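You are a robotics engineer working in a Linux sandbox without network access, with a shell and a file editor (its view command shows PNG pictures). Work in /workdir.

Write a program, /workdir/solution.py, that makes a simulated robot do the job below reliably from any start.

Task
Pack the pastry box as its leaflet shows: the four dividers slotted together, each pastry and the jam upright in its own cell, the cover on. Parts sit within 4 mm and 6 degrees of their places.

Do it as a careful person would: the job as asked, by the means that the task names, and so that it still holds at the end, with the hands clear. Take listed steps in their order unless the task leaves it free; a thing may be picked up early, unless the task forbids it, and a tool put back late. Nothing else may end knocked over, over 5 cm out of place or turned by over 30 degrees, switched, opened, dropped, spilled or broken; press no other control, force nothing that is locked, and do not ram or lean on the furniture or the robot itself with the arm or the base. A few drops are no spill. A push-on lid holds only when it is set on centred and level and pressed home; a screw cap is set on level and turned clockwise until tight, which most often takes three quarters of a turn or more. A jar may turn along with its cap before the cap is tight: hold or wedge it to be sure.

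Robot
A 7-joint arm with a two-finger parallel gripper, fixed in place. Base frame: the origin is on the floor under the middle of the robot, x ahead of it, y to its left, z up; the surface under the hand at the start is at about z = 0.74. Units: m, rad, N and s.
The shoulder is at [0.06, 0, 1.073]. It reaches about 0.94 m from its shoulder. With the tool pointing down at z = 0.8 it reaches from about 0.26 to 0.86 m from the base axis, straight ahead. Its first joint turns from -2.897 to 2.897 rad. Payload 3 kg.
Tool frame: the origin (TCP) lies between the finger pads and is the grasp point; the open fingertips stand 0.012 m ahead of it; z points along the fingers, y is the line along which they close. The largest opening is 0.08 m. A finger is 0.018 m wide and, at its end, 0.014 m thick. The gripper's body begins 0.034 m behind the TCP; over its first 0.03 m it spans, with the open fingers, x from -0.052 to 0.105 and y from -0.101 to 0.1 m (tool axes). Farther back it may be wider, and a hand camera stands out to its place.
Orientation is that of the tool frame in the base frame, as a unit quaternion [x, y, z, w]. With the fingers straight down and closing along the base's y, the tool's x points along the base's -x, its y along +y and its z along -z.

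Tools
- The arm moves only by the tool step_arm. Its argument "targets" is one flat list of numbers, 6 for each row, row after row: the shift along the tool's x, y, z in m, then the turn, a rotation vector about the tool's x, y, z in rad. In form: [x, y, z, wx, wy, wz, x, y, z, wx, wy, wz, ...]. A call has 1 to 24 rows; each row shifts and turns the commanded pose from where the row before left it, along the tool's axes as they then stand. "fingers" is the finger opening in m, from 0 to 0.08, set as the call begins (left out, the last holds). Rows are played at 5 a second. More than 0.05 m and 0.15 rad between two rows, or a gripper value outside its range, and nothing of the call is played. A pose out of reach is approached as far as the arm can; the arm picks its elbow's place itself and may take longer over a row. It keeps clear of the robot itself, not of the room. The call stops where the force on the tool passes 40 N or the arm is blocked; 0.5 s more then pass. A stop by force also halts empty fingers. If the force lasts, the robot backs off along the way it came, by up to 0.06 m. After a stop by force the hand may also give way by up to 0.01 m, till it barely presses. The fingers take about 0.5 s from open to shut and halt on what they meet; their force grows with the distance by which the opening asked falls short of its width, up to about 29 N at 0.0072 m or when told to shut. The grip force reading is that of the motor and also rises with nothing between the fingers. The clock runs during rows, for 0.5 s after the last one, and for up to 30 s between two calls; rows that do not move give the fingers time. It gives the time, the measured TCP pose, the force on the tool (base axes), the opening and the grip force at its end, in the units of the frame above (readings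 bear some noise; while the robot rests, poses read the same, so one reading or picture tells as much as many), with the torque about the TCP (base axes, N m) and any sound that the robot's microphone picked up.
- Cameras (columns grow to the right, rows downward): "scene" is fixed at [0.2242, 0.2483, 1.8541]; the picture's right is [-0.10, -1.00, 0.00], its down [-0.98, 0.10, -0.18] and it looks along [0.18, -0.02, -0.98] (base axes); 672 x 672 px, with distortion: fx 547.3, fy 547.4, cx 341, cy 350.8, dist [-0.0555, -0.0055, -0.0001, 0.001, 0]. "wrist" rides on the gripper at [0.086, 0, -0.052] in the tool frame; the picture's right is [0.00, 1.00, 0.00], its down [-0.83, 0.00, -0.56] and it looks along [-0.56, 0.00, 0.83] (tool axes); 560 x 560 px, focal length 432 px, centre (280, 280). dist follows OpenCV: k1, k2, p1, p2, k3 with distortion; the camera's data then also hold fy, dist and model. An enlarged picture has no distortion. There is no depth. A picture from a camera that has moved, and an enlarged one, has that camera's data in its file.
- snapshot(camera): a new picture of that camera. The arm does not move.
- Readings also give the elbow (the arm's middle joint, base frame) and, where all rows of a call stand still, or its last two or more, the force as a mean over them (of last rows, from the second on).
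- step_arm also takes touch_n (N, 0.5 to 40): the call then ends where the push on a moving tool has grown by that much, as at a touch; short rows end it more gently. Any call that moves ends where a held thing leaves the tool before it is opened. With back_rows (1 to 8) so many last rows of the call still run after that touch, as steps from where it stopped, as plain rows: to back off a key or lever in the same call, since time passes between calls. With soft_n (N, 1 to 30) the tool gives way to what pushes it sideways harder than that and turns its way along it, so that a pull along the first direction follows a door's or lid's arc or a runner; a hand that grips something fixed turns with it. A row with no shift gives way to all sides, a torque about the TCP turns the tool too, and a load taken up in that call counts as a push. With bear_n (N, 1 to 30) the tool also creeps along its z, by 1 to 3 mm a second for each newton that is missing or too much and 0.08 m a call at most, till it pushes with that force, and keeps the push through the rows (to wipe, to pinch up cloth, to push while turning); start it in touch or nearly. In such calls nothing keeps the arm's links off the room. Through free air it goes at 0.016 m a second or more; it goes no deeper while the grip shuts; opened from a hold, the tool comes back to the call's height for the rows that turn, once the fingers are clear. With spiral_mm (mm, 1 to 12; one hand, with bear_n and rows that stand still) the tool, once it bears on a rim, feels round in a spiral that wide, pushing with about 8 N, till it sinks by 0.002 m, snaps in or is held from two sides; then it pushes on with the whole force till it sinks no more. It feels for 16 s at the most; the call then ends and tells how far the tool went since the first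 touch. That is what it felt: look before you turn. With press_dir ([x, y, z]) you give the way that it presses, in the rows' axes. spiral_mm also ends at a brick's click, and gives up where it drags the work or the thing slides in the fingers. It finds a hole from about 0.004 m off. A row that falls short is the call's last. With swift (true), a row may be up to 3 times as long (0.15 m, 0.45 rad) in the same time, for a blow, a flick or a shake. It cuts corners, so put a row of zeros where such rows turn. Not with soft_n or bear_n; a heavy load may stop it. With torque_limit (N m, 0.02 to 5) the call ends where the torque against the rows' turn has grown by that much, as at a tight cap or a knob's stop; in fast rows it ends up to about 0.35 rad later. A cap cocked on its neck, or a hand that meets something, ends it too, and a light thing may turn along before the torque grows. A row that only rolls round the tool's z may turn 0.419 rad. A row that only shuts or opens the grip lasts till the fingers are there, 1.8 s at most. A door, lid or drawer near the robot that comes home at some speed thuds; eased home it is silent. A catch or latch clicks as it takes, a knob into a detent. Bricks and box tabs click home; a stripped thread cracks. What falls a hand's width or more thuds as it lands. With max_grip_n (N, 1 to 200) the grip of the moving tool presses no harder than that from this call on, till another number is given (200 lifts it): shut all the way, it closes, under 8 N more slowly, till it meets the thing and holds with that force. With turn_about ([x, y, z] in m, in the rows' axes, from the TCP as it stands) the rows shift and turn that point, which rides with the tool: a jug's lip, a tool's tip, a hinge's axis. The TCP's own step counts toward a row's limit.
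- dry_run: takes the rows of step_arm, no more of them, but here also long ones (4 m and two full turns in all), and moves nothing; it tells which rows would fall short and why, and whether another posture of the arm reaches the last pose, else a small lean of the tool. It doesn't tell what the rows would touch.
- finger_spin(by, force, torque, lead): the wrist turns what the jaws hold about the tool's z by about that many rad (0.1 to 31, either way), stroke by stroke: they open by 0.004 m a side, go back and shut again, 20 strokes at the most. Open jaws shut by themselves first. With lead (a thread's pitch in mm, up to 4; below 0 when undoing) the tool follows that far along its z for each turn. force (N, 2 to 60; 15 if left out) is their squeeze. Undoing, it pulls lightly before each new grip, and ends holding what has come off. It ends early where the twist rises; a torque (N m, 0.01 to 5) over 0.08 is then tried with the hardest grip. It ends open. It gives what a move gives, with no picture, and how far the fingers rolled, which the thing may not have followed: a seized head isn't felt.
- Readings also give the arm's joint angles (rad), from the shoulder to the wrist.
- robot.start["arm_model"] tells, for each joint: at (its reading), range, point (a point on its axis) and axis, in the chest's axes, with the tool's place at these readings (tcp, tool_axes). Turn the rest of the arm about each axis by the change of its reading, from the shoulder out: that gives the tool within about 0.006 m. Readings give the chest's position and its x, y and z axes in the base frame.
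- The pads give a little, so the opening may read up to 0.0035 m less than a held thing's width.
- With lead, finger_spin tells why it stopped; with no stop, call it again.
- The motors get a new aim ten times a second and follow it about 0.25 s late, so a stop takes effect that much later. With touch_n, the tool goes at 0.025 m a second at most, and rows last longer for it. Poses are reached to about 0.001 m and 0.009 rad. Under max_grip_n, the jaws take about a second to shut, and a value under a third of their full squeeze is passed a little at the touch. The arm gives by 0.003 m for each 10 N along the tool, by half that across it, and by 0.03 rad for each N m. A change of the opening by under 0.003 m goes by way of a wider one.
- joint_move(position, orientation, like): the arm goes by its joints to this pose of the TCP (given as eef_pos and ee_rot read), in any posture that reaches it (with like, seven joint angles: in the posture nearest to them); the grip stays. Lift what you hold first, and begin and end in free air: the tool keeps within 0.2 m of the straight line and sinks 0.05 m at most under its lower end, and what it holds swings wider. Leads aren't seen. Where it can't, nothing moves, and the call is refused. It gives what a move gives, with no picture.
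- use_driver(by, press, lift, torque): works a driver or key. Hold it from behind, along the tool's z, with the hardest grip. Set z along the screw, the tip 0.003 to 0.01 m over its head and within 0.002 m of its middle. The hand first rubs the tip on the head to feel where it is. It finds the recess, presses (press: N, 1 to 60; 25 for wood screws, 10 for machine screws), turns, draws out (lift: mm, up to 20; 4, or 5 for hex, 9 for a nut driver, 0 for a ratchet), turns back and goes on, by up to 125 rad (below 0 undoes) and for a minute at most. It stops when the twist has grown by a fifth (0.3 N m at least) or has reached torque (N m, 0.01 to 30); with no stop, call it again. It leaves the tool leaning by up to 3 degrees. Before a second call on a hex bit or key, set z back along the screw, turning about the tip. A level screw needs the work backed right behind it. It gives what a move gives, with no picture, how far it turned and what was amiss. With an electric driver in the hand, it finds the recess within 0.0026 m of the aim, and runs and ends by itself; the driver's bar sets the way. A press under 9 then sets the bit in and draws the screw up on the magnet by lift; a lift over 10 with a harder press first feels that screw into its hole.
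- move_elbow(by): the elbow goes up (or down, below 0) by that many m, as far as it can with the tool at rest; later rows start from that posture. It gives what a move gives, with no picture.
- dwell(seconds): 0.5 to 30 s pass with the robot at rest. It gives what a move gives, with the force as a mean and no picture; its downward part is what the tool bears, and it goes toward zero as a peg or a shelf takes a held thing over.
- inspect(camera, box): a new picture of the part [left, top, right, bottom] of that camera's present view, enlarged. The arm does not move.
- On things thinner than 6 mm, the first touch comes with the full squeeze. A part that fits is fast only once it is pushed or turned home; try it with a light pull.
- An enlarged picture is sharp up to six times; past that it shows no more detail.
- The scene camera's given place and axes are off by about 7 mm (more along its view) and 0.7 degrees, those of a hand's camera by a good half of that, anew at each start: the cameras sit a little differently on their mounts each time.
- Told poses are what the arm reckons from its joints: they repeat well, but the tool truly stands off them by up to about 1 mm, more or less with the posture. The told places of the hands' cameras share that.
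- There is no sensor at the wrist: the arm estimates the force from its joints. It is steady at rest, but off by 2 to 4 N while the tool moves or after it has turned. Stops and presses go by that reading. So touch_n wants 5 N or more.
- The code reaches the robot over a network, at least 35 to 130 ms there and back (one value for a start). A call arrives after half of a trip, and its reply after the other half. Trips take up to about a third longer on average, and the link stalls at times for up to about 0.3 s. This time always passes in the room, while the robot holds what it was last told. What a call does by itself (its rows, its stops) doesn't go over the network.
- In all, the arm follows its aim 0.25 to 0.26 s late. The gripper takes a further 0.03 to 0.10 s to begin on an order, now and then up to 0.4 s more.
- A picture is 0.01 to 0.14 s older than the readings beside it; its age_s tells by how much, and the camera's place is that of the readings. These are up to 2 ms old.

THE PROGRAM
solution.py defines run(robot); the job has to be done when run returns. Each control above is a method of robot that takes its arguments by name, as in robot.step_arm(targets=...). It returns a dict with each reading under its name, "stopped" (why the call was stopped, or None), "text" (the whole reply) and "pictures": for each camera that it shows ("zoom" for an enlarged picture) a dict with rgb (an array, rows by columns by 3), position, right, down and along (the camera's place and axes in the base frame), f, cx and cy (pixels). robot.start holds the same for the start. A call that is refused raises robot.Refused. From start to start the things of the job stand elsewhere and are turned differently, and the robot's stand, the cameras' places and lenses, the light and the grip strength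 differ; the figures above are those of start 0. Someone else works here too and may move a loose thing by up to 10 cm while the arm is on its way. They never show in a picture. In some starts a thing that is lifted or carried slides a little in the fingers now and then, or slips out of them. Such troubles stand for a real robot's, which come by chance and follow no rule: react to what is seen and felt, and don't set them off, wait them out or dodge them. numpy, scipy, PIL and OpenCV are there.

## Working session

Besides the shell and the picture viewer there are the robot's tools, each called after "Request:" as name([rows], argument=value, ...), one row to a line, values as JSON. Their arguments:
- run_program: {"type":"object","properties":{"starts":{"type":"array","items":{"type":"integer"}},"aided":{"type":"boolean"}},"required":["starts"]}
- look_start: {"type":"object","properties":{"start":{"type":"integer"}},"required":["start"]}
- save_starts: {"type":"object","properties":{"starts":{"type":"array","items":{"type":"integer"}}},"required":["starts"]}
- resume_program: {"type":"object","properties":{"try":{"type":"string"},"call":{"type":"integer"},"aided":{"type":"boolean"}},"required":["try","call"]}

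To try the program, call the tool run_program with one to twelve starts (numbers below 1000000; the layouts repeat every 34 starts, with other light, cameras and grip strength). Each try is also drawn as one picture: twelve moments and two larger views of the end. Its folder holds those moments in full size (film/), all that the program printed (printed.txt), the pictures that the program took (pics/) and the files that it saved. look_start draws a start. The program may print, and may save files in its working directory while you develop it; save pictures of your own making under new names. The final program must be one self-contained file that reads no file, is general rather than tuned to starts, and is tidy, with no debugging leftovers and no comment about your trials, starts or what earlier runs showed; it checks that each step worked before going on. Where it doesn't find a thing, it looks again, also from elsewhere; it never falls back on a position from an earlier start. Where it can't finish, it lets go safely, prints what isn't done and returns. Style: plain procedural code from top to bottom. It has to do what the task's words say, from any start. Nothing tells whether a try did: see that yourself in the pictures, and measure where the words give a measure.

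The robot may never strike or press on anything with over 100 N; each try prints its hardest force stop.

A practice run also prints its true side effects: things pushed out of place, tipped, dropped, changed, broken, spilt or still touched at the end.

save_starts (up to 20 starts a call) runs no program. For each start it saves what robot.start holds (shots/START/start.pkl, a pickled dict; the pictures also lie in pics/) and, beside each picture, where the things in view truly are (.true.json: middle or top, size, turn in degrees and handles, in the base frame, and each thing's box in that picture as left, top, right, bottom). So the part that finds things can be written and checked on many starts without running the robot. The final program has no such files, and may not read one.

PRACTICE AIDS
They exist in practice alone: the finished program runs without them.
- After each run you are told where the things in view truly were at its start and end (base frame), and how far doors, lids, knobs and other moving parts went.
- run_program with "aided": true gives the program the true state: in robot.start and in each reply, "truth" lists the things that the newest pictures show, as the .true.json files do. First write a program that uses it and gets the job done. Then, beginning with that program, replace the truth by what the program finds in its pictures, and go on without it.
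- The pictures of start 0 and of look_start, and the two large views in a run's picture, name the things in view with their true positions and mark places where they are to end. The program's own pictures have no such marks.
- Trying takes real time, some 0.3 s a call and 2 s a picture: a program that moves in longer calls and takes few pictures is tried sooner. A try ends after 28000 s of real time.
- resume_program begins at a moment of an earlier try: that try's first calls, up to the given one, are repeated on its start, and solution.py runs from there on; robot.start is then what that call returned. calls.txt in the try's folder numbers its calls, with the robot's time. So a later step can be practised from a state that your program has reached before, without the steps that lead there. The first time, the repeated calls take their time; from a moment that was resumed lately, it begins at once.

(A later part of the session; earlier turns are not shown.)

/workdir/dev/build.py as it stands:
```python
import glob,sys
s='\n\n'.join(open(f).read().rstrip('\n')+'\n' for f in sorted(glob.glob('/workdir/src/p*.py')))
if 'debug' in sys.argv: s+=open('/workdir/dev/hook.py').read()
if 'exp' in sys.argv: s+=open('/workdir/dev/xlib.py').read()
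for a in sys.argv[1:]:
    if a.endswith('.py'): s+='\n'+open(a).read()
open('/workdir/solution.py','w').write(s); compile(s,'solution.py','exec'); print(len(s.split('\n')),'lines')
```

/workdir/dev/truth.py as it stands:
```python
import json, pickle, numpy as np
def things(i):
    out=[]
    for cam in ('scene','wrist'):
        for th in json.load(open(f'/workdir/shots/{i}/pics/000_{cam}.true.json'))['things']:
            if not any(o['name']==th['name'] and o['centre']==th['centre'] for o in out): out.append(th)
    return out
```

```bash
cd /workdir && cp -r src src_ctx11 && python dev/build.py debug && cat dev/t7.py && cat dev/sum.py && cat dev/xlib.py && cat dev/x5.py
```

```text
2203 lines
exec(open('dev/lab.py').read()); exec(open('dev/truth.py').read())
def desc(p):
    g=p.grip; st=posture(p.thing.pose@g.pose); tip=apply(g.pose,7*MM*Z)
    return '%s%s r%.2f c%.1f u%d tip%d ac%d lean%d gap%d'%('' if p.spot is None else 'PARK ',p.thing.kind[:5],np.hypot(p.thing.pose[0,3]-.06,p.thing.pose[1,3]),p.cost,round(tip[0]/MM),round(tip[2]/MM-5),round(np.degrees(bearing(g.pose[:3,1])))%180,np.degrees(np.linalg.norm(st[4:])),p.take.gap/MM)
for i in map(int,sys.argv[1:]):
    T=true_things([t for t in things(i) if not(t['name']=='leaflet' and t['centre'][0]<0.3 and t['centre'][1]>.9)])
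    job=SimpleNamespace(things=T,table=.74,held=None,places=places_in_box()); box=known(job,'box'); job.side=bearing(box.pose[:3,3]-SHOULDER); out=[]; t0=time.time()
    for place in job.places:
        for k in range(4):
            if not [t for t in T if t.kind==place.kind and t not in contents(job)]: break
            p=next_move(job,place)
            if p is None:
                t=[t for t in T if t.kind==place.kind and t not in contents(job)][0]; out.append('NONE '+t.kind); t.pose=goal_of(job,place); break
            if p.spot is not None or p.cost>3.2: out.append(desc(p))
            if p.spot is None or is_flat(p.thing): p.thing.pose=goal_of(job,place); break
            p.thing.pose=p.spot
    print(i,'%.0fs'%(time.time()-t0),' | '.join(out),flush=True)
import sys,glob,re,pickle,numpy as np
exec(open('/workdir/dev/lab.py').read())
W=int(os.environ.get('W',125)); N=int(os.environ.get('N',14))
def final(d):
    try: L=pickle.load(open(d+'/calls.pkl','rb'))
    except Exception: return ''
    return ''
for d in sorted(sum([glob.glob('/workdir/runs/%s*'%a) for a in sys.argv[1:]],[])):
    if not os.path.exists(d+'/debug.txt'): continue
    T=open(d+'/debug.txt').read().split('\n'); out=[]; fills=0
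    for l in T:
        s=re.sub(r'\s+',' ',l).strip(); b=s.split(' ',2)[-1]
        if b.startswith('fill'): fills+=1; continue
        e=re.search(r'err\[(\S+) (\S+) (\S+)\]',b); big=e and max(abs(float(x)) for x in e.groups())>3
        m=re.search(r'misfit (\S+)',b)
        if (b.startswith(('TRUE','OUT','SOUND','TIGHT','lose','put_away','Trace','File','= side_step False','= stand_up','set_down','TRUTH','WAYOUT')) or 'Error' in l or (b.startswith('STOP') and 'changed by as much' not in b) or 'CHANGED' in b or 'PARK' in b or 'TUMBLED' in b or 'SLID' in b
            or b.startswith(('= pick_up False','= lower False','= ease_in False')) or (b.startswith('found') and big and not b.startswith(('found leaf','found pan'))) or (m and .7<float(m.group(1))<5) or (b.startswith('= check_laid') and big)
            or (b.startswith('= get_bearings') and "['long divider', 'short divider']" not in b) or (b.startswith('= find_missing') and not b.startswith('= find_missing []'))):
            line=s.split(' ')[0]+' '+b[:W]
            if not out or out[-1].split(' ',1)[1]!=line.split(' ',1)[1]: out.append(line)
    print('==',os.path.basename(d),'fills',fills,T[-2][-16:],open(d+'/printed.txt').read().strip()[:60].replace('\n',' '))
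    for l in out[:N]: print('  ',l)
    if len(out)>N: print('   ... %d more'%(len(out)-N))

import os,re
np.set_printoptions(precision=1,suppress=True,linewidth=200)
NAMES={'pastry box':'box','box cover':'cover','pastry pan':'pan','leaflet':'leaflet','long divider':'long divider','short divider':'short divider','mini chocolate roll':'chocolate roll','mini cinnamon swirl':'swirl','mini croissant':'croissant','mini brioche':'brioche','mini jam pot':'jam'}
def true_things(truth):
    out=[]
    for t in truth:
        k=NAMES.get(t['name'])
        if not k: continue
        c=np.array(t['centre']); R=turn(np.radians(t['yaw'])*Z)
        if k in DIVIDERS:
            P=pose(c,R@turn(np.pi/2*X) if 45<t['tilt']<135 else R)
        elif k=='leaflet': P=pose([c[0],c[1],.74]-R[:,1]*.0965,R)@MODELS[k].rests[0]
        else: P=pose([c[0],c[1],t['foot_top_z'][0]],R)
        out.append(new_thing(k,P))
    S=sorted([t for t in out if t.kind=='short divider'],key=lambda t:np.hypot(t.pose[0,3]-.06,t.pose[1,3]))
    if len(S)==2 and abs(spread(S[0].pose,S[1].pose)-.03)<.003 and S[0].pose[2,3]<.7525:
        y=unit(S[1].pose[:3,3]-S[0].pose[:3,3]); a=bearing(S[0].pose[:3,0]); y2=level(a+np.pi/2)
        if y2@y<0: y2=-y2
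        c=(S[0].pose[:3,3]+S[1].pose[:3,3])/2-.03*y2; c[2]=.74
        out.append(new_thing('rack',pose(c,np.c_[np.cross(y2,Z),y2,Z])))
    return out

def xjob(robot):
    job=SimpleNamespace(robot=robot,reading=robot.start,gap=.08,held=None,hold=None,things=[],lost=[],contents=[],mistakes=[],side=.8,mount=MOUNT,doubt=.001,table=.74,neutral=np.array([5,.17,.34]))
    job.tool=measured(job); job.things=true_things([t for t in robot.start['truth'] if not(t['name']=='leaflet' and t['centre'][0]<0.3 and t['centre'][1]>.9)])
    m=re.search(r'start(\d+)',os.getcwd()); job.number=int(m.group(1)) if m else None
    return job
def nearest(job,name,p):
    return min([t for t in job.reading['truth'] if name in t['name']],key=lambda t:np.linalg.norm(np.array(t['centre'])-p))
def snap(job,name):
    r=job.robot.snapshot(camera='wrist'); cv2.imwrite(name+'.png',r['pictures']['wrist']['rgb'][:,:,::-1]); return r
def close_views(job,target):
    views=[]
    for spin in (-1.5,0,1.5,3):
        for pitch,dist in ((-0.15,.18),(0,.2),(0.15,.22),(.3,.22)):
            tool=viewpoint(target,spin,pitch,dist)
            if can_look(job,tool,target):
                if travel(job,tool): views.append(look(job))
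                break
    return views
def _run(robot):
    job=xjob(robot); job.gap=robot.start['finger_gap']; job.riders=[]; job.surveys=0; job.doubt=4*MM; job.things=[]; job.gripped=None
    scene = robot.start["pictures"]["scene"] if 'scene' in robot.start['pictures'] else robot.snapshot(camera='scene')['pictures']['scene']
    aim = scene["position"] + np.array(scene["along"]) * (TABLE - scene["position"][2]) / scene["along"][2]; job.side=bearing(aim-SHOULDER)
    get_bearings(job); box=known(job,'box'); rng=np.random.default_rng(job.number); items=[]
    job.places=places_in_box()
    for _ in range(7):
        place=next_place(job)
        if place.kind not in DIVIDERS: break
        if job.lost or missing(job,place.kind): find_missing(job,place.kind)
        fill(job,place)
    cells=list(rng.permutation(9))
    todo=[t for t in job.things if t.kind in PASTRIES]
    for rnd in range(2):
      for i,thing in enumerate(todo):
        set_fingers(job,WIDE)
        if rnd==0:
            plans=[SimpleNamespace(thing=thing,grip=g,take=k,spot=None,cost=0) for g in grips_of(thing) if g.cost<1.6 and (k:=taking(job,thing,g))][:40]
            if not plans: continue
            plan=min(plans,key=lambda p:p.take.cost+3*p.grip.pose[2,0])
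            if not pick_up(job,plan,[]): _say('nopick'); continue
        else:
            c=getattr(thing,'c',None)
            if c is None or c[2]>.775 or thing in contents(job): continue
            ok=False
            for a in rng.permutation(12)*np.pi/6:
                tool=pose(np.r_[c[:2],max(c[2]+.006,job.table+.018)],downward(a))
                if strain(tool)<.8 and room_for_hand(job,tool,.066,[thing])>.003: ok=True; break
            if not ok or not travel(job,shifted(tool,.07*Z)): continue
            set_fingers(job,.066); feel_down(job,tool); set_fingers(job,0,6)
            if job.gap<.015: set_fingers(job,.06); move(job,[shifted(job.tool,.07*Z)]); continue
            thing.pose=pose(c-WAIST); job.held=thing; job.hold=inverse(job.tool)@thing.pose; move(job,[shifted(job.tool,.07*Z)])
            if not job.held: job.things.append(thing); continue
        if rnd==0 and i%3==0: spots=[box.pose@pose(CELL*(k%3-1,k//3-1,0)+rng.uniform(-.012,.012,3)*(1,1,0)+.02*Z) for k in [cells.pop()]]
        else: spots=[s for s in free_spots(job,thing) if .46<np.hypot(s[0,3]-.06,s[1,3])<.7 and cv2.pointPolygonTest(cv2.convexHull(np.float32([o.pose[:2,3] for o in job.things])),tuple(s[:2,3]),True)>.03] or free_spots(job,thing)
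        found=None
        for pitch,up,spot,spin in itertools.product((75,62,50),(.05,.06,.07),spots[:3],rng.permutation([2.4,2.7,3.0,3.3,2.0])):
            tool=pose(spot[:3,3]+up*Z,downward(bearing(spot[:3,3]-SHOULDER)+spin)@turn(np.radians(pitch)*Y)@turn(rng.uniform(-.15,.15)*X))
            if strain(tool)<.5 and room_for_hand(job,tool,.06,[thing])>.004: found=tool; break
        if found is None: _say('nospot'); put_away(job); continue
        travel(job,shifted(found,.05*Z)); move(job,[found],touch_n=8); job.held=None; set_fingers(job,.07); move(job,[shifted(job.tool,.08*Z)]); set_fingers(job,WIDE)
        if thing not in job.things: job.things.append(thing)
        thing.pose=pose(np.r_[found[:2,3],job.table]); n0=_D.n
        overlook(job,found[:3,3],.34,2)
        name=[k for k,v in NAMES.items() if v==thing.kind][0]
        T=[t for t in _D.truth if t['name']==name]
        if not T: job.things.remove(thing); thing.c=None; continue
        t=min(T,key=lambda t:np.linalg.norm(np.array(t['centre'])-found[:3,3])); thing.c=np.array(t['centre']); thing.pose=pose(thing.c-WAIST)
        n1=_D.n; close_views(job,thing.c)
        items.append(dict(kind=thing.kind,calls=(n0,n1,_D.n),truth=t,things=[(o.kind,o.pose) for o in job.things if o is not thing],mount=job.mount,table=job.table,neutral=job.neutral))
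        _say('ITEM',thing.kind,pitch,t['centre'],t['tilt'],'inbox' if thing in contents(job) else ''); pickle.dump(items,open('items.pkl','wb'))
```

```bash
cd /workdir && (timeout 500 python dev/t7.py 0 1 4 7 11 15 17 23 > /tmp/a.txt 2>&1 & timeout 500 python dev/t7.py 27 28 29 30 31 32 33 > /tmp/b.txt 2>&1; wait; cat /tmp/a.txt /tmp/b.txt | cut -c1-420)
```

```text
0 7s 
1 5s 
4 11s PARK crois r0.59 c3.1 u0 tip5 ac30 lean0 gap66
7 14s PARK crois r0.75 c2.9 u0 tip14 ac120 lean0 gap57 | PARK choco r0.41 c2.2 u0 tip15 ac25 lean0 gap67 | PARK crois r0.50 c2.4 u0 tip7 ac45 lean0 gap60
11 12s short r0.87 c4.0 u42 tip-1 ac90 lean34 gap14 | PARK crois r0.48 c3.0 u0 tip5 ac150 lean0 gap66 | PARK crois r0.71 c3.4 u0 tip5 ac165 lean0 gap71
15 6s PARK crois r0.78 c3.4 u0 tip7 ac45 lean0 gap60
17 8s short r0.85 c4.0 u0 tip-1 ac90 lean21 gap14 | PARK crois r0.88 c4.6 u0 tip14 ac70 lean34 gap55
23 8s PARK long  r0.66 c2.3 u-42 tip-5 ac90 lean3 gap31 | PARK choco r0.86 c1.4 u0 tip11 ac90 lean41 gap54
27 10s PARK choco r0.43 c2.2 u0 tip15 ac135 lean0 gap67
28 9s 
29 5s 
30 10s 
31 5s 
32 9s PARK choco r0.86 c2.5 u0 tip11 ac90 lean24 gap54 | PARK crois r0.83 c1.9 u0 tip14 ac90 lean24 gap53
33 5s 
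```

Request:
run_program(starts=[27,28,29,30,31,32,33,10,16,21], aided=true)

```text
start 27: the program ran to its end; ended at 608 s after 334 calls; force stops 0; side effects: none; picture: runs/024_start27/film.png
truly, at the start (base frame, m): pastry box middle [0.437, 0.397, 0.752], turned -49.0 degrees; long divider middle [0.293, 0.647, 0.752], turned -45.0 degrees; short divider middle [0.336, 0.689, 0.752], turned -45.0 degrees; long divider middle [0.315, 0.668, 0.752], turned -45.0 degrees; short divider middle [0.357, 0.711, 0.752], turned -45.0 degrees; mini chocolate roll middle [0.733, 0.211, 0.757], turned 43.0 degrees; mini cinnamon swirl middle [0.538, 0.254, 0.756], turned -81.0 degrees; mini croissant middle [0.798, 0.426, 0.756], turned -141.0 degrees; mini brioche middle [0.583, 0.001, 0.759], turned -76.0 degrees; mini jam pot middle [0.405, 0.239, 0.761], turned -31.0 degrees; mini brioche middle [0.709, 0.107, 0.759], turned -82.0 degrees; mini croissant middle [0.632, 0.427, 0.756], turned -31.0 degrees; mini cinnamon swirl middle [0.588, 0.173, 0.756], turned 97.0 degrees; mini chocolate roll middle [0.465, 0.137, 0.755], turned 0.0 degrees; box cover middle [0.21, 0.534, 0.779], turned 40.0 degrees; pastry pan middle [0.617, 0.211, 0.753], turned -45.0 degrees
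truly, at the end (base frame, m): pastry box middle [0.437, 0.397, 0.752], turned -49.0 degrees; long divider middle [0.417, 0.379, 0.753], turned -49.0 degrees; short divider middle [0.417, 0.42, 0.753], turned 41.0 degrees; long divider middle [0.457, 0.413, 0.753], turned -49.0 degrees; short divider middle [0.458, 0.372, 0.753], turned 41.0 degrees; mini chocolate roll middle [0.519, 0.384, 0.758], turned 132.0 degrees; mini cinnamon swirl middle [0.398, 0.361, 0.758], turned -10.0 degrees; mini croissant middle [0.798, 0.426, 0.756], turned -141.0 degrees; mini brioche middle [0.395, 0.444, 0.762], turned -35.0 degrees; mini jam pot middle [0.437, 0.397, 0.764], turned -79.0 degrees; mini brioche middle [0.479, 0.348, 0.762], turned -86.0 degrees; mini croissant middle [0.435, 0.479, 0.759], turned -50.0 degrees; mini cinnamon swirl middle [0.48, 0.429, 0.758], turned 108.0 degrees; mini chocolate roll middle [0.356, 0.41, 0.758], turned -49.0 degrees; box cover middle [0.21, 0.534, 0.779], turned 40.0 degrees; pastry pan middle [0.617, 0.211, 0.753], turned -45.0 degrees
Stopped: the croissant did not get into its place
Not in place: croissant, cover

start 28: the program ran to its end; ended at 755 s after 393 calls; force stops 0; side effects: none; picture: runs/024_start28/film.png
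truly, at the start (base frame, m): pastry box middle [0.474, 0.424, 0.752], turned -40.0 degrees; long divider middle [0.299, 0.679, 0.75], turned -46.0 degrees; short divider middle [0.371, 0.725, 0.752], turned -45.0 degrees; long divider middle [0.35, 0.704, 0.752], turned -45.0 degrees; short divider middle [0.392, 0.746, 0.752], turned -45.0 degrees; mini chocolate roll middle [0.386, 0.282, 0.755], turned -115.0 degrees; mini cinnamon swirl middle [0.714, 0.208, 0.756], turned -101.0 degrees; mini croissant middle [0.784, 0.155, 0.756], turned 178.0 degrees; mini brioche middle [0.7, 0.059, 0.759], turned 107.0 degrees; mini jam pot middle [0.63, 0.196, 0.762], turned 18.0 degrees; mini brioche middle [0.801, 0.33, 0.759], turned -164.0 degrees; mini croissant middle [0.706, 0.3, 0.757], turned -51.0 degrees; mini cinnamon swirl middle [0.46, 0.217, 0.755], turned 94.0 degrees; mini chocolate roll middle [0.561, 0.101, 0.755], turned 37.0 degrees; box cover middle [0.188, 0.601, 0.779], turned -124.0 degrees; pastry pan middle [0.652, 0.246, 0.753], turned -45.0 degrees
truly, at the end (base frame, m): pastry box middle [0.474, 0.424, 0.752], turned -40.0 degrees; box cover middle [0.474, 0.425, 0.782], turned -40.0 degrees; leaflet middle [0.695, 0.637, 0.873], turned -48.0 degrees; pastry pan middle [0.652, 0.246, 0.753], turned -45.0 degrees
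The box is packed.

start 29: the program ran to its end; ended at 886 s after 468 calls; force stops 0; side effects: none; picture: runs/024_start29/film.png
truly, at the start (base frame, m): pastry box middle [0.36, 0.37, 0.752], turned 84.0 degrees; long divider middle [0.229, 0.607, 0.75], turned -46.0 degrees; short divider middle [0.301, 0.654, 0.752], turned -45.0 degrees; long divider middle [0.279, 0.633, 0.752], turned -45.0 degrees; short divider middle [0.322, 0.675, 0.752], turned -45.0 degrees; mini chocolate roll middle [0.519, 0.204, 0.757], turned 0.0 degrees; mini cinnamon swirl middle [0.823, 0.253, 0.755], turned -110.0 degrees; mini croissant middle [0.577, 0.286, 0.757], turned 147.0 degrees; mini brioche middle [0.433, 0.078, 0.759], turned 133.0 degrees; mini jam pot middle [0.556, -0.04, 0.761], turned -113.0 degrees; mini brioche middle [0.602, 0.189, 0.761], turned 152.0 degrees; mini croissant middle [0.514, 0.108, 0.757], turned -52.0 degrees; mini cinnamon swirl middle [0.506, 0.006, 0.755], turned 35.0 degrees; mini chocolate roll middle [0.686, 0.178, 0.757], turned -37.0 degrees; box cover middle [0.143, 0.518, 0.779], turned -41.0 degrees
truly, at the end (base frame, m): pastry box middle [0.36, 0.37, 0.752], turned 84.0 degrees; box cover middle [0.361, 0.369, 0.782], turned 84.0 degrees; pastry pan middle [0.581, 0.175, 0.753], turned -45.0 degrees; leaflet middle [0.678, 0.513, 0.873], turned -46.0 degrees
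The box is packed.

start 30: the program ran to its end; ended at 1080 s after 545 calls; force stops 0; side effects: none; picture: runs/024_start30/film.png
truly, at the start (base frame, m): pastry box middle [0.52, 0.358, 0.752], turned -141.0 degrees; long divider middle [0.354, 0.549, 0.75], turned -49.0 degrees; short divider middle [0.442, 0.583, 0.752], turned -45.0 degrees; long divider middle [0.421, 0.562, 0.752], turned -45.0 degrees; short divider middle [0.463, 0.605, 0.752], turned -45.0 degrees; mini chocolate roll middle [0.502, 0.149, 0.755], turned -155.0 degrees; mini cinnamon swirl middle [0.631, -0.048, 0.755], turned -48.0 degrees; mini croissant middle [0.697, 0.008, 0.757], turned 137.0 degrees; mini brioche middle [0.428, 0.193, 0.759], turned 102.0 degrees; mini jam pot middle [0.909, 0.174, 0.761], turned 43.0 degrees; mini brioche middle [0.794, -0.028, 0.759], turned 63.0 degrees; mini croissant middle [0.745, 0.169, 0.757], turned 69.0 degrees; mini cinnamon swirl middle [0.676, 0.294, 0.755], turned -173.0 degrees; mini chocolate roll middle [0.694, 0.112, 0.757], turned -107.0 degrees; box cover middle [0.263, 0.445, 0.779], turned -133.0 degrees; leaflet middle [0.775, 0.448, 0.873], turned -49.0 degrees
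truly, at the end (base frame, m): pastry box middle [0.521, 0.359, 0.752], turned -141.0 degrees; box cover middle [0.521, 0.36, 0.782], turned -141.0 degrees; leaflet middle [0.775, 0.448, 0.873], turned -49.0 degrees; pastry pan middle [0.723, 0.105, 0.753], turned -45.0 degrees
The box is packed.

start 31: the program ran to its end; ended at 707 s after 392 calls; force stops 0; side effects: none; picture: runs/024_start31/film.png
truly, at the start (base frame, m): pastry box middle [0.401, 0.336, 0.752], turned 126.0 degrees; long divider middle [0.258, 0.612, 0.752], turned -45.0 degrees; short divider middle [0.301, 0.654, 0.752], turned -45.0 degrees; long divider middle [0.279, 0.633, 0.752], turned -45.0 degrees; short divider middle [0.322, 0.675, 0.752], turned -45.0 degrees; mini chocolate roll middle [0.486, 0.049, 0.755], turned -43.0 degrees; mini cinnamon swirl middle [0.403, 0.545, 0.755], turned 21.0 degrees; mini croissant middle [0.568, 0.156, 0.757], turned -143.0 degrees; mini brioche middle [0.564, -0.018, 0.759], turned -166.0 degrees; mini jam pot middle [0.596, 0.235, 0.762], turned -70.0 degrees; mini brioche middle [0.548, 0.431, 0.759], turned -85.0 degrees; mini croissant middle [0.338, 0.185, 0.756], turned 21.0 degrees; mini cinnamon swirl middle [0.748, 0.283, 0.755], turned -151.0 degrees; mini chocolate roll middle [0.69, 0.209, 0.757], turned 67.0 degrees; box cover middle [0.161, 0.491, 0.779], turned -98.0 degrees; pastry pan middle [0.623, 0.188, 0.753], turned -48.0 degrees
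truly, at the end (base frame, m): pastry box middle [0.401, 0.336, 0.752], turned 126.0 degrees; box cover middle [0.402, 0.337, 0.782], turned 126.0 degrees; pastry pan middle [0.623, 0.188, 0.753], turned -48.0 degrees; leaflet middle [0.652, 0.58, 0.873], turned -39.0 degrees
The box is packed.

start 32: the program ran to its end; ended at 567 s after 293 calls; force stops 0; side effects: none; picture: runs/024_start32/film.png
truly, at the start (base frame, m): pastry box middle [0.537, 0.281, 0.752], turned 66.0 degrees; long divider middle [0.4, 0.541, 0.752], turned -45.0 degrees; short divider middle [0.442, 0.583, 0.752], turned -45.0 degrees; long divider middle [0.421, 0.562, 0.752], turned -45.0 degrees; short divider middle [0.463, 0.605, 0.752], turned -45.0 degrees; mini chocolate roll middle [0.907, 0.163, 0.755], turned -4.0 degrees; mini cinnamon swirl middle [0.603, 0.095, 0.756], turned -66.0 degrees; mini croissant middle [0.659, 0.163, 0.757], turned 174.0 degrees; mini brioche middle [0.624, -0.037, 0.759], turned 102.0 degrees; mini jam pot middle [0.791, -0.031, 0.761], turned 160.0 degrees; mini brioche middle [0.762, 0.07, 0.761], turned 14.0 degrees; mini croissant middle [0.86, 0.225, 0.756], turned -48.0 degrees; mini cinnamon swirl middle [0.72, -0.007, 0.756], turned -47.0 degrees; mini chocolate roll middle [0.66, 0.048, 0.757], turned -84.0 degrees; box cover middle [0.342, 0.409, 0.779], turned 46.0 degrees
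truly, at the end (base frame, m): pastry box middle [0.538, 0.282, 0.752], turned 66.0 degrees; long divider middle [0.562, 0.272, 0.753], turned -114.0 degrees; short divider middle [0.551, 0.311, 0.753], turned -24.0 degrees; long divider middle [0.514, 0.293, 0.753], turned -114.0 degrees; short divider middle [0.525, 0.254, 0.753], turned -24.0 degrees; mini chocolate roll middle [0.907, 0.163, 0.755], turned -4.0 degrees; mini cinnamon swirl middle [0.603, 0.095, 0.756], turned -66.0 degrees; mini croissant middle [0.659, 0.163, 0.757], turned 174.0 degrees; mini brioche middle [0.563, 0.34, 0.762], turned 169.0 degrees; mini jam pot middle [0.538, 0.282, 0.764], turned -179.0 degrees; mini brioche middle [0.513, 0.224, 0.762], turned 80.0 degrees; mini cinnamon swirl middle [0.489, 0.304, 0.758], turned -55.0 degrees; mini chocolate roll middle [0.515, 0.361, 0.758], turned 64.0 degrees; box cover middle [0.342, 0.409, 0.779], turned 46.0 degrees; leaflet middle [0.756, 0.505, 0.873], turned -43.0 degrees; pastry pan middle [0.723, 0.105, 0.753], turned -45.0 degrees
Stopped: the chocolate roll did not get into its place
Not in place: chocolate roll, swirl, croissant, cover

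start 33: the program ran to its end; ended at 834 s after 453 calls; force stops 0; side effects: none; picture: runs/024_start33/film.png
truly, at the start (base frame, m): pastry box middle [0.466, 0.43, 0.752], turned -37.0 degrees; long divider middle [0.293, 0.647, 0.752], turned -45.0 degrees; short divider middle [0.336, 0.689, 0.752], turned -45.0 degrees; long divider middle [0.237, 0.657, 0.75], turned -46.0 degrees; short divider middle [0.357, 0.711, 0.752], turned -45.0 degrees; mini chocolate roll middle [0.463, 0.124, 0.755], turned -147.0 degrees; mini cinnamon swirl middle [0.824, 0.342, 0.755], turned 63.0 degrees; mini croissant middle [0.341, 0.323, 0.756], turned -73.0 degrees; mini brioche middle [0.525, 0.074, 0.759], turned -1.0 degrees; mini jam pot middle [0.61, 0.022, 0.761], turned -146.0 degrees; mini brioche middle [0.508, 0.218, 0.761], turned -166.0 degrees; mini croissant middle [0.57, 0.164, 0.757], turned -53.0 degrees; mini cinnamon swirl middle [0.409, 0.257, 0.755], turned 16.0 degrees; mini chocolate roll middle [0.634, 0.118, 0.757], turned 111.0 degrees; box cover middle [0.176, 0.529, 0.779], turned 52.0 degrees
truly, at the end (base frame, m): pastry box middle [0.465, 0.432, 0.752], turned -37.0 degrees; box cover middle [0.465, 0.433, 0.782], turned -37.0 degrees; leaflet middle [0.671, 0.58, 0.873], turned -38.0 degrees; pastry pan middle [0.617, 0.211, 0.753], turned -45.0 degrees
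The box is packed.

start 10: the program ran to its end; ended at 835 s after 426 calls; force stops 0; side effects: none; picture: runs/024_start10/film.png
truly, at the start (base frame, m): pastry box middle [0.322, 0.485, 0.752], turned 58.0 degrees; long divider middle [0.152, 0.718, 0.752], turned -45.0 degrees; short divider middle [0.194, 0.76, 0.752], turned -45.0 degrees; long divider middle [0.318, 0.725, 0.75], turned -43.0 degrees; short divider middle [0.216, 0.781, 0.752], turned -45.0 degrees; mini chocolate roll middle [0.535, 0.143, 0.755], turned 52.0 degrees; mini cinnamon swirl middle [0.449, 0.306, 0.756], turned -103.0 degrees; mini croissant middle [0.593, 0.28, 0.757], turned 86.0 degrees; mini brioche middle [0.165, 0.418, 0.759], turned 125.0 degrees; mini jam pot middle [0.209, 0.322, 0.761], turned -79.0 degrees; mini brioche middle [0.374, 0.146, 0.759], turned -11.0 degrees; mini croissant middle [0.39, 0.252, 0.757], turned 161.0 degrees; mini cinnamon swirl middle [0.724, 0.397, 0.755], turned 75.0 degrees; mini chocolate roll middle [0.677, 0.457, 0.755], turned 170.0 degrees; box cover middle [0.062, 0.576, 0.779], turned -165.0 degrees
truly, at the end (base frame, m): box cover middle [0.323, 0.488, 0.782], turned 58.0 degrees; leaflet middle [0.486, 0.734, 0.873], turned -46.0 degrees; pastry pan middle [0.475, 0.281, 0.753], turned -45.0 degrees
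The box is packed.

start 16: the program ran to its end; ended at 1081 s after 560 calls; force stops 0; side effects: none; picture: runs/024_start16/film.png
truly, at the start (base frame, m): pastry box middle [0.502, 0.401, 0.752], turned -47.0 degrees; long divider middle [0.329, 0.612, 0.752], turned -45.0 degrees; short divider middle [0.371, 0.654, 0.752], turned -45.0 degrees; long divider middle [0.35, 0.633, 0.752], turned -45.0 degrees; short divider middle [0.392, 0.675, 0.752], turned -45.0 degrees; mini chocolate roll middle [0.579, 0.218, 0.757], turned 10.0 degrees; mini cinnamon swirl middle [0.285, 0.395, 0.755], turned -132.0 degrees; mini croissant middle [0.795, 0.356, 0.756], turned 96.0 degrees; mini brioche middle [0.481, 0.106, 0.759], turned -31.0 degrees; mini jam pot middle [0.564, 0.016, 0.761], turned 95.0 degrees; mini brioche middle [0.429, 0.252, 0.759], turned -177.0 degrees; mini croissant middle [0.752, 0.168, 0.757], turned 141.0 degrees; mini cinnamon swirl middle [0.679, 0.092, 0.756], turned 132.0 degrees; mini chocolate roll middle [0.643, 0.288, 0.757], turned 31.0 degrees; box cover middle [0.209, 0.549, 0.779], turned -129.0 degrees; feed shelf middle [0.065, 0.673, 0.75], turned 45.0 degrees
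truly, at the end (base frame, m): pastry box middle [0.504, 0.402, 0.752], turned -48.0 degrees; box cover middle [0.504, 0.402, 0.782], turned -48.0 degrees; leaflet middle [0.641, 0.636, 0.873], turned -50.0 degrees; pastry pan middle [0.652, 0.175, 0.753], turned -45.0 degrees
The box is packed.

start 21: the program ran to its end; ended at 1152 s after 543 calls; force stops 0; side effects: none; picture: runs/024_start21/film.png
truly, at the start (base frame, m): pastry box middle [0.492, 0.363, 0.752], turned 76.0 degrees; long divider middle [0.295, 0.575, 0.752], turned -43.0 degrees; short divider middle [0.371, 0.583, 0.752], turned -45.0 degrees; long divider middle [0.35, 0.562, 0.752], turned -45.0 degrees; short divider middle [0.392, 0.605, 0.752], turned -45.0 degrees; mini chocolate roll middle [0.62, 0.181, 0.757], turned -134.0 degrees; mini cinnamon swirl middle [0.314, 0.239, 0.755], turned -10.0 degrees; mini croissant middle [0.659, 0.235, 0.757], turned -38.0 degrees; mini brioche middle [0.564, 0.133, 0.761], turned 156.0 degrees; mini jam pot middle [0.458, 0.06, 0.761], turned 153.0 degrees; mini brioche middle [0.541, -0.019, 0.759], turned 159.0 degrees; mini croissant middle [0.418, 0.143, 0.756], turned 146.0 degrees; mini cinnamon swirl middle [0.726, 0.198, 0.756], turned 8.0 degrees; mini chocolate roll middle [0.756, 0.103, 0.757], turned 29.0 degrees; box cover middle [0.228, 0.451, 0.779], turned 134.0 degrees; pastry pan middle [0.662, 0.131, 0.753], turned -42.0 degrees
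truly, at the end (base frame, m): pastry box middle [0.493, 0.363, 0.752], turned 76.0 degrees; box cover middle [0.493, 0.363, 0.782], turned 76.0 degrees; leaflet middle [0.717, 0.495, 0.873], turned -46.0 degrees; pastry pan middle [0.662, 0.131, 0.753], turned -42.0 degrees
Not in place: chocolate roll
```

```bash
cd /workdir && N=22 W=140 python dev/sum.py 024
```

```text
== 024_start10 fills 17 34 END real 903s The box is packed.
   17 found box@[330 484 740] m0.83 s1.00 err[8 -1 0] 0deg
   17 found cover@[69 579 740] m0.86 s1.00 err[7 3 0] 180deg
   69 pick_up short@[216 780 751] m0.80 s0.86 err[0 -1 -1] 0deg u-10 tip-1 across90 lean7 spin1.0 r0.79 cost1.7 gap14 PARK[0.239 0.625] t0
   304 WAYOUT [2.8 -2.8 0.0]
   318 TRUE mini cinnamon swirl now [0.716, 0.334, 0.755] 72.0 0 nearest old 64 mm
   319 lose swirl@[724 395 739] m0.21 s1.00 err[8 61 -1]
   319 = pick_up False gap 80.0 (4s)
   360 pick_up crois@[592 279 741] m0.78 s0.99 err[-1 -1 -0] -0deg u0 tip14 across90 lean18 spin1.0 r0.60 cost2.0 gap53 PARK[0.540 0.289] t0
   426 TRUTH []
== 024_start16 fills 23 0 END real 1097s The box is packed.
   19 found box@[498 398 740] m0.74 s1.00 err[-4 -3 0] 179deg
   19 found cover@[207 545 740] m0.90 s1.00 err[-2 -4 0] 180deg
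   218 WAYOUT [4.0 0.0 0.0]
   219 STOP stopped in row 4: the held thing left the tool; the commanded pose is [0.6485 0.2877 0.7874] [0.8 1.7 0.5] 0.0344
   220 lose choco@[648 288 752] m0.78 s0.68 err[2 -0 10] -3deg
   220 = pick_up False gap 5.0 (15s)
   337 WAYOUT [2.8 -2.8 0.0]
   338 STOP stopped in row 4: the held thing left the tool; the commanded pose is [0.5834 0.2162 0.7895] [0.1 0.4 0.4] 0.0344
   339 lose choco@[584 216 754] m0.82 s0.77 err[4 -1 13] -4deg
   339 = pick_up False gap 5.0 (13s)
   355 = side_step False
   366 WAYOUT [4.0 0.0 0.0]
   367 STOP stopped in row 5: the held thing left the tool; the commanded pose is [0.5855 0.2185 0.8023] [-0.2 0.5 -3.0] 0.0342
   368 lose choco@[586 219 767] m0.83 s0.77 err[2 2 26] -2deg
   368 = pick_up False gap 4.5 (13s)
   422 STOP stopped in row 2: the held thing left the tool; the commanded pose is [0.6790 0.0933 0.8262] [0.6 -0.5 -0.6] 0.0238
   423 lose swirl@[679 93 796] m0.67 s0.81 err[1 1 55]
   469 pick_up crois@[796 356 740] m0.84 s0.94 err[1 0 0] -0deg u0 tip14 across90 lean14 spin1.2 r0.82 cost1.6 gap53 PARK[0.665 0.237] t0
   479 STOP stopped in row 9: the held thing left the tool; the commanded pose is [0.6625 0.2387 0.8208] [-0.1 0.2 -0.9] 0.0164
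   480 lose crois@[666 237 796] m0.68 s0.84 err[2 1 55] -5deg
   560 TRUTH []
== 024_start21 fills 23 2 END real 1146s Not in place: chocolate roll
   15 found box@[493 357 740] m0.84 s1.00 err[1 -6 0] 1deg
   15 found cover@[234 449 740] m0.75 s0.92 err[6 -2 0] 0deg
   270 WAYOUT [-5.7 5.7 0.0]
   271 STOP stopped in row 4: the held thing left the tool; the commanded pose is [0.7532 0.1091 0.7840] [1.3 0.7 0.9] 0.0347
   272 lose choco@[753 109 749] m0.83 s0.77 err[1 4 8] 2deg
   272 = pick_up False gap 0.0 (13s)
   304 WAYOUT [0.0 4.0 0.0]
   305 STOP stopped in row 5: the held thing left the tool; the commanded pose is [0.7539 0.1099 0.8012] [-2.6 0.1 0.6] 0.0347
   306 lose choco@[754 110 766] m0.78 s0.76 err[2 4 25] -1deg
   306 = pick_up False gap 0.0 (13s)
   333 WAYOUT [0.0 4.0 0.0]
   334 STOP stopped in row 4: the held thing left the tool; the commanded pose is [0.7533 0.1106 0.7887] [1.4 0.6 1.3] 0.0344
   335 lose choco@[753 110 754] m0.78 s0.76 err[1 4 12] -1deg
   335 = pick_up False gap 3.1 (13s)
   364 WAYOUT [0.0 4.0 0.0]
   373 = check_laid choco@[531 288 743] m0.76 s0.99 err[-1 1 1] -1deg misfit 0.71 off [-1.7 -2.3 -0.0] 0.5
   434 STOP stopped in row 5: the held thing left the tool; the commanded pose is [0.5326 0.2896 0.8035] [-0.4 0.4 3.2] 0.0326
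   435 lose choco@[533 290 768] m0.70 s0.60 err[1 4 26] -3deg
   435 = pick_up False gap 0.0 (15s)
   470 found choco@[519 291 762] m0.59 s1.00 err[2 1 1] -6deg TUMBLED99
   474 pick_up choco@[520 291 762] m0.59 s1.00 err[2 0 1] -6deg u3 tip7 across174 lean42 spin-1.3 r0.55 cost4.9 gap64 TUMBLED99 PARK[0.657 0.164] t
   480 TRUE mini chocolate roll now [0.536, 0.292, 0.758] 80.0 0 nearest old 6 mm
   ... 7 more
== 024_start27 fills 25 08 END real 707s Stopped: the croissant did not get into its place Not in pla
   15 found box@[428 389 740] m0.81 s1.00 err[-9 -8 0] -180deg
   15 found cover@[205 522 740] m0.86 s1.00 err[-5 -12 0] -0deg
   264 WAYOUT [5.7 -5.7 0.0]
   277 pick_up choco@[465 137 740] m0.81 s0.99 err[-0 -0 0] -1deg u0 tip15 across135 lean0 spin0.4 r0.43 cost2.2 gap67 PARK[0.638 0.223] t0
   285 WAYOUT [-5.7 -5.7 0.0]
   325 WAYOUT [4.0 0.0 0.0]
   334 = side_step False
   334 TRUTH ? 'types.SimpleNamespace' object has no attribute 'last'
== 024_start28 fills 15 55 END real 757s The box is packed.
   70 TRUE box cover now [0.204, 0.54, 0.779] -124.0 0 nearest old 63 mm
   312 WAYOUT [-2.8 2.8 0.0]
   356 lose cover@[187 601 740] m0.11 s1.00 err[-17 61 -0] 0deg
   393 TRUTH []
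== 024_start29 fills 15 86 END real 838s The box is packed.
   19 found box@[363 365 740] m0.88 s0.89 err[3 -5 0] -0deg
   19 found cover@[147 515 740] m0.78 s0.79 err[4 -3 0] 180deg
   38 = get_bearings missing ['long divider', 'short divider', 'croissant'] (173s)
   60 = find_missing ['long divider', 'short divider'] (33s)
   203 WAYOUT [4.0 0.0 0.0]
   369 pick_up crois@[514 108 741] m0.76 s1.00 err[-0 0 0] 1deg u0 tip16 across90 lean14 spin2.0 r0.47 cost2.5 gap53 PARK[0.538 0.147] t0
   419 lose swirl@[413 364 743] m0.64 s1.00 err[0 -1 -0]
   468 TRUTH []
== 024_start30 fills 19 0 END real 1061s The box is packed.
   208 STOP stopped in row 3: the held thing left the tool; the commanded pose is [0.5045 0.1810 0.8170] [0.6 3.7 -0.4] 0.0199
   209 lose choco@[504 181 794] m0.77 s0.90 err[2 39 55] 9deg
   265 WAYOUT [4.0 0.0 0.0]
   308 TRUE mini brioche now [0.397, 0.268, 0.759] 103.0 0 nearest old 81 mm
   309 lose brioc@[427 193 740] m0.10 s1.00 err[30 -75 0]
   309 = pick_up False gap 80.0
   406 STOP stopped in row 8: the held thing left the tool; the commanded pose is [0.5577 0.0320 0.8205] [-1.2 4.4 -1.6] 0.0167
   407 lose crois@[558 32 794] m0.71 s0.83 err[-152 -43 51] -33deg tilt88
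   425 found crois@[711 91 758] m0.64 s1.00 err[-1 -0 0] -0deg tilt88 TUMBLED85
   430 pick_up crois@[711 91 758] m0.75 s0.89 err[-1 0 0] -1deg tilt88 u-5 tip6 across175 lean34 spin-1.4 r0.66 cost1.5 gap65 TUMBLED85 PARK[0.708 
   449 lose crois@[708 105 749] m0.64 s0.78 err[-6 3 5] -7deg
   545 TRUTH []
== 024_start31 fills 15 07 END real 727s The box is packed.
   17 found box@[396 337 740] m0.93 s1.00 err[-5 1 0] 1deg
   17 found cover@[156 489 740] m0.90 s0.99 err[-5 -2 0] -179deg
   305 WAYOUT [8.0 0.0 0.0]
   311 hold swirl@[441 366 747] m0.72 s0.50 err[-4 -1 2] tilt1 gap 40.5 CHANGED 4.1
   311 = lower False drop 4.2 off [-0.2 -0.1 0.3] F [-2.0 -1.2 0.2] (4s)
   320 = check_laid swirl@[446 370 743] m0.73 s1.00 err[-1 -0 0] misfit 0.80 off [-0.3 -3.2 0.0] 0.0
   332 WAYOUT [-4.0 0.0 0.0]
   392 TRUTH ['cro 1.2mm 4deg t0']
== 024_start32 fills 23 67 END real 626s Stopped: the chocolate roll did not get into its place Not i
   19 found box@[540 276 740] m0.93 s1.00 err[3 -5 0] -0deg
   19 found cover@[347 407 740] m0.88 s0.97 err[5 -2 0] -1deg
   147 pick_up crois@[860 224 740] m0.81 s0.98 err[-0 -1 0] 0deg u0 tip14 across90 lean18 spin2.0 r0.83 cost3.5 gap44 PARK[0.754 0.148] t0
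   163 = check_laid crois@[754 149 741] m0.77 s1.00 err[95 -14 0] 137deg aside
   224 hold choco@[515 360 795] m0.71 s0.92 err[-0 -1 -0] 2deg tilt1 gap 36.9 CHANGED 0.8
   262 WAYOUT [4.0 0.0 0.0]
   293 = side_step False
   293 TRUTH ? 'types.SimpleNamespace' object has no attribute 'last'
== 024_start33 fills 18 34 END real 850s The box is packed.
   242 WAYOUT [-0.0 -8.0 0.0]
   266 TRUE mini brioche now [0.557, 0.2, 0.761] -165.0 0 nearest old 52 mm
   269 = pick_up False gap 34.0 (12s)
   273 lose brioc@[508 218 742] m0.03 s1.00 err[-49 18 0]
   362 pick_up swirl@[824 342 740] m0.81 s0.97 err[0 0 0] u0 tip18 across120 lean42 spin3.2 r0.83 cost1.8 gap57 PARK[0.665 0.237] t0
   453 TRUTH []
```

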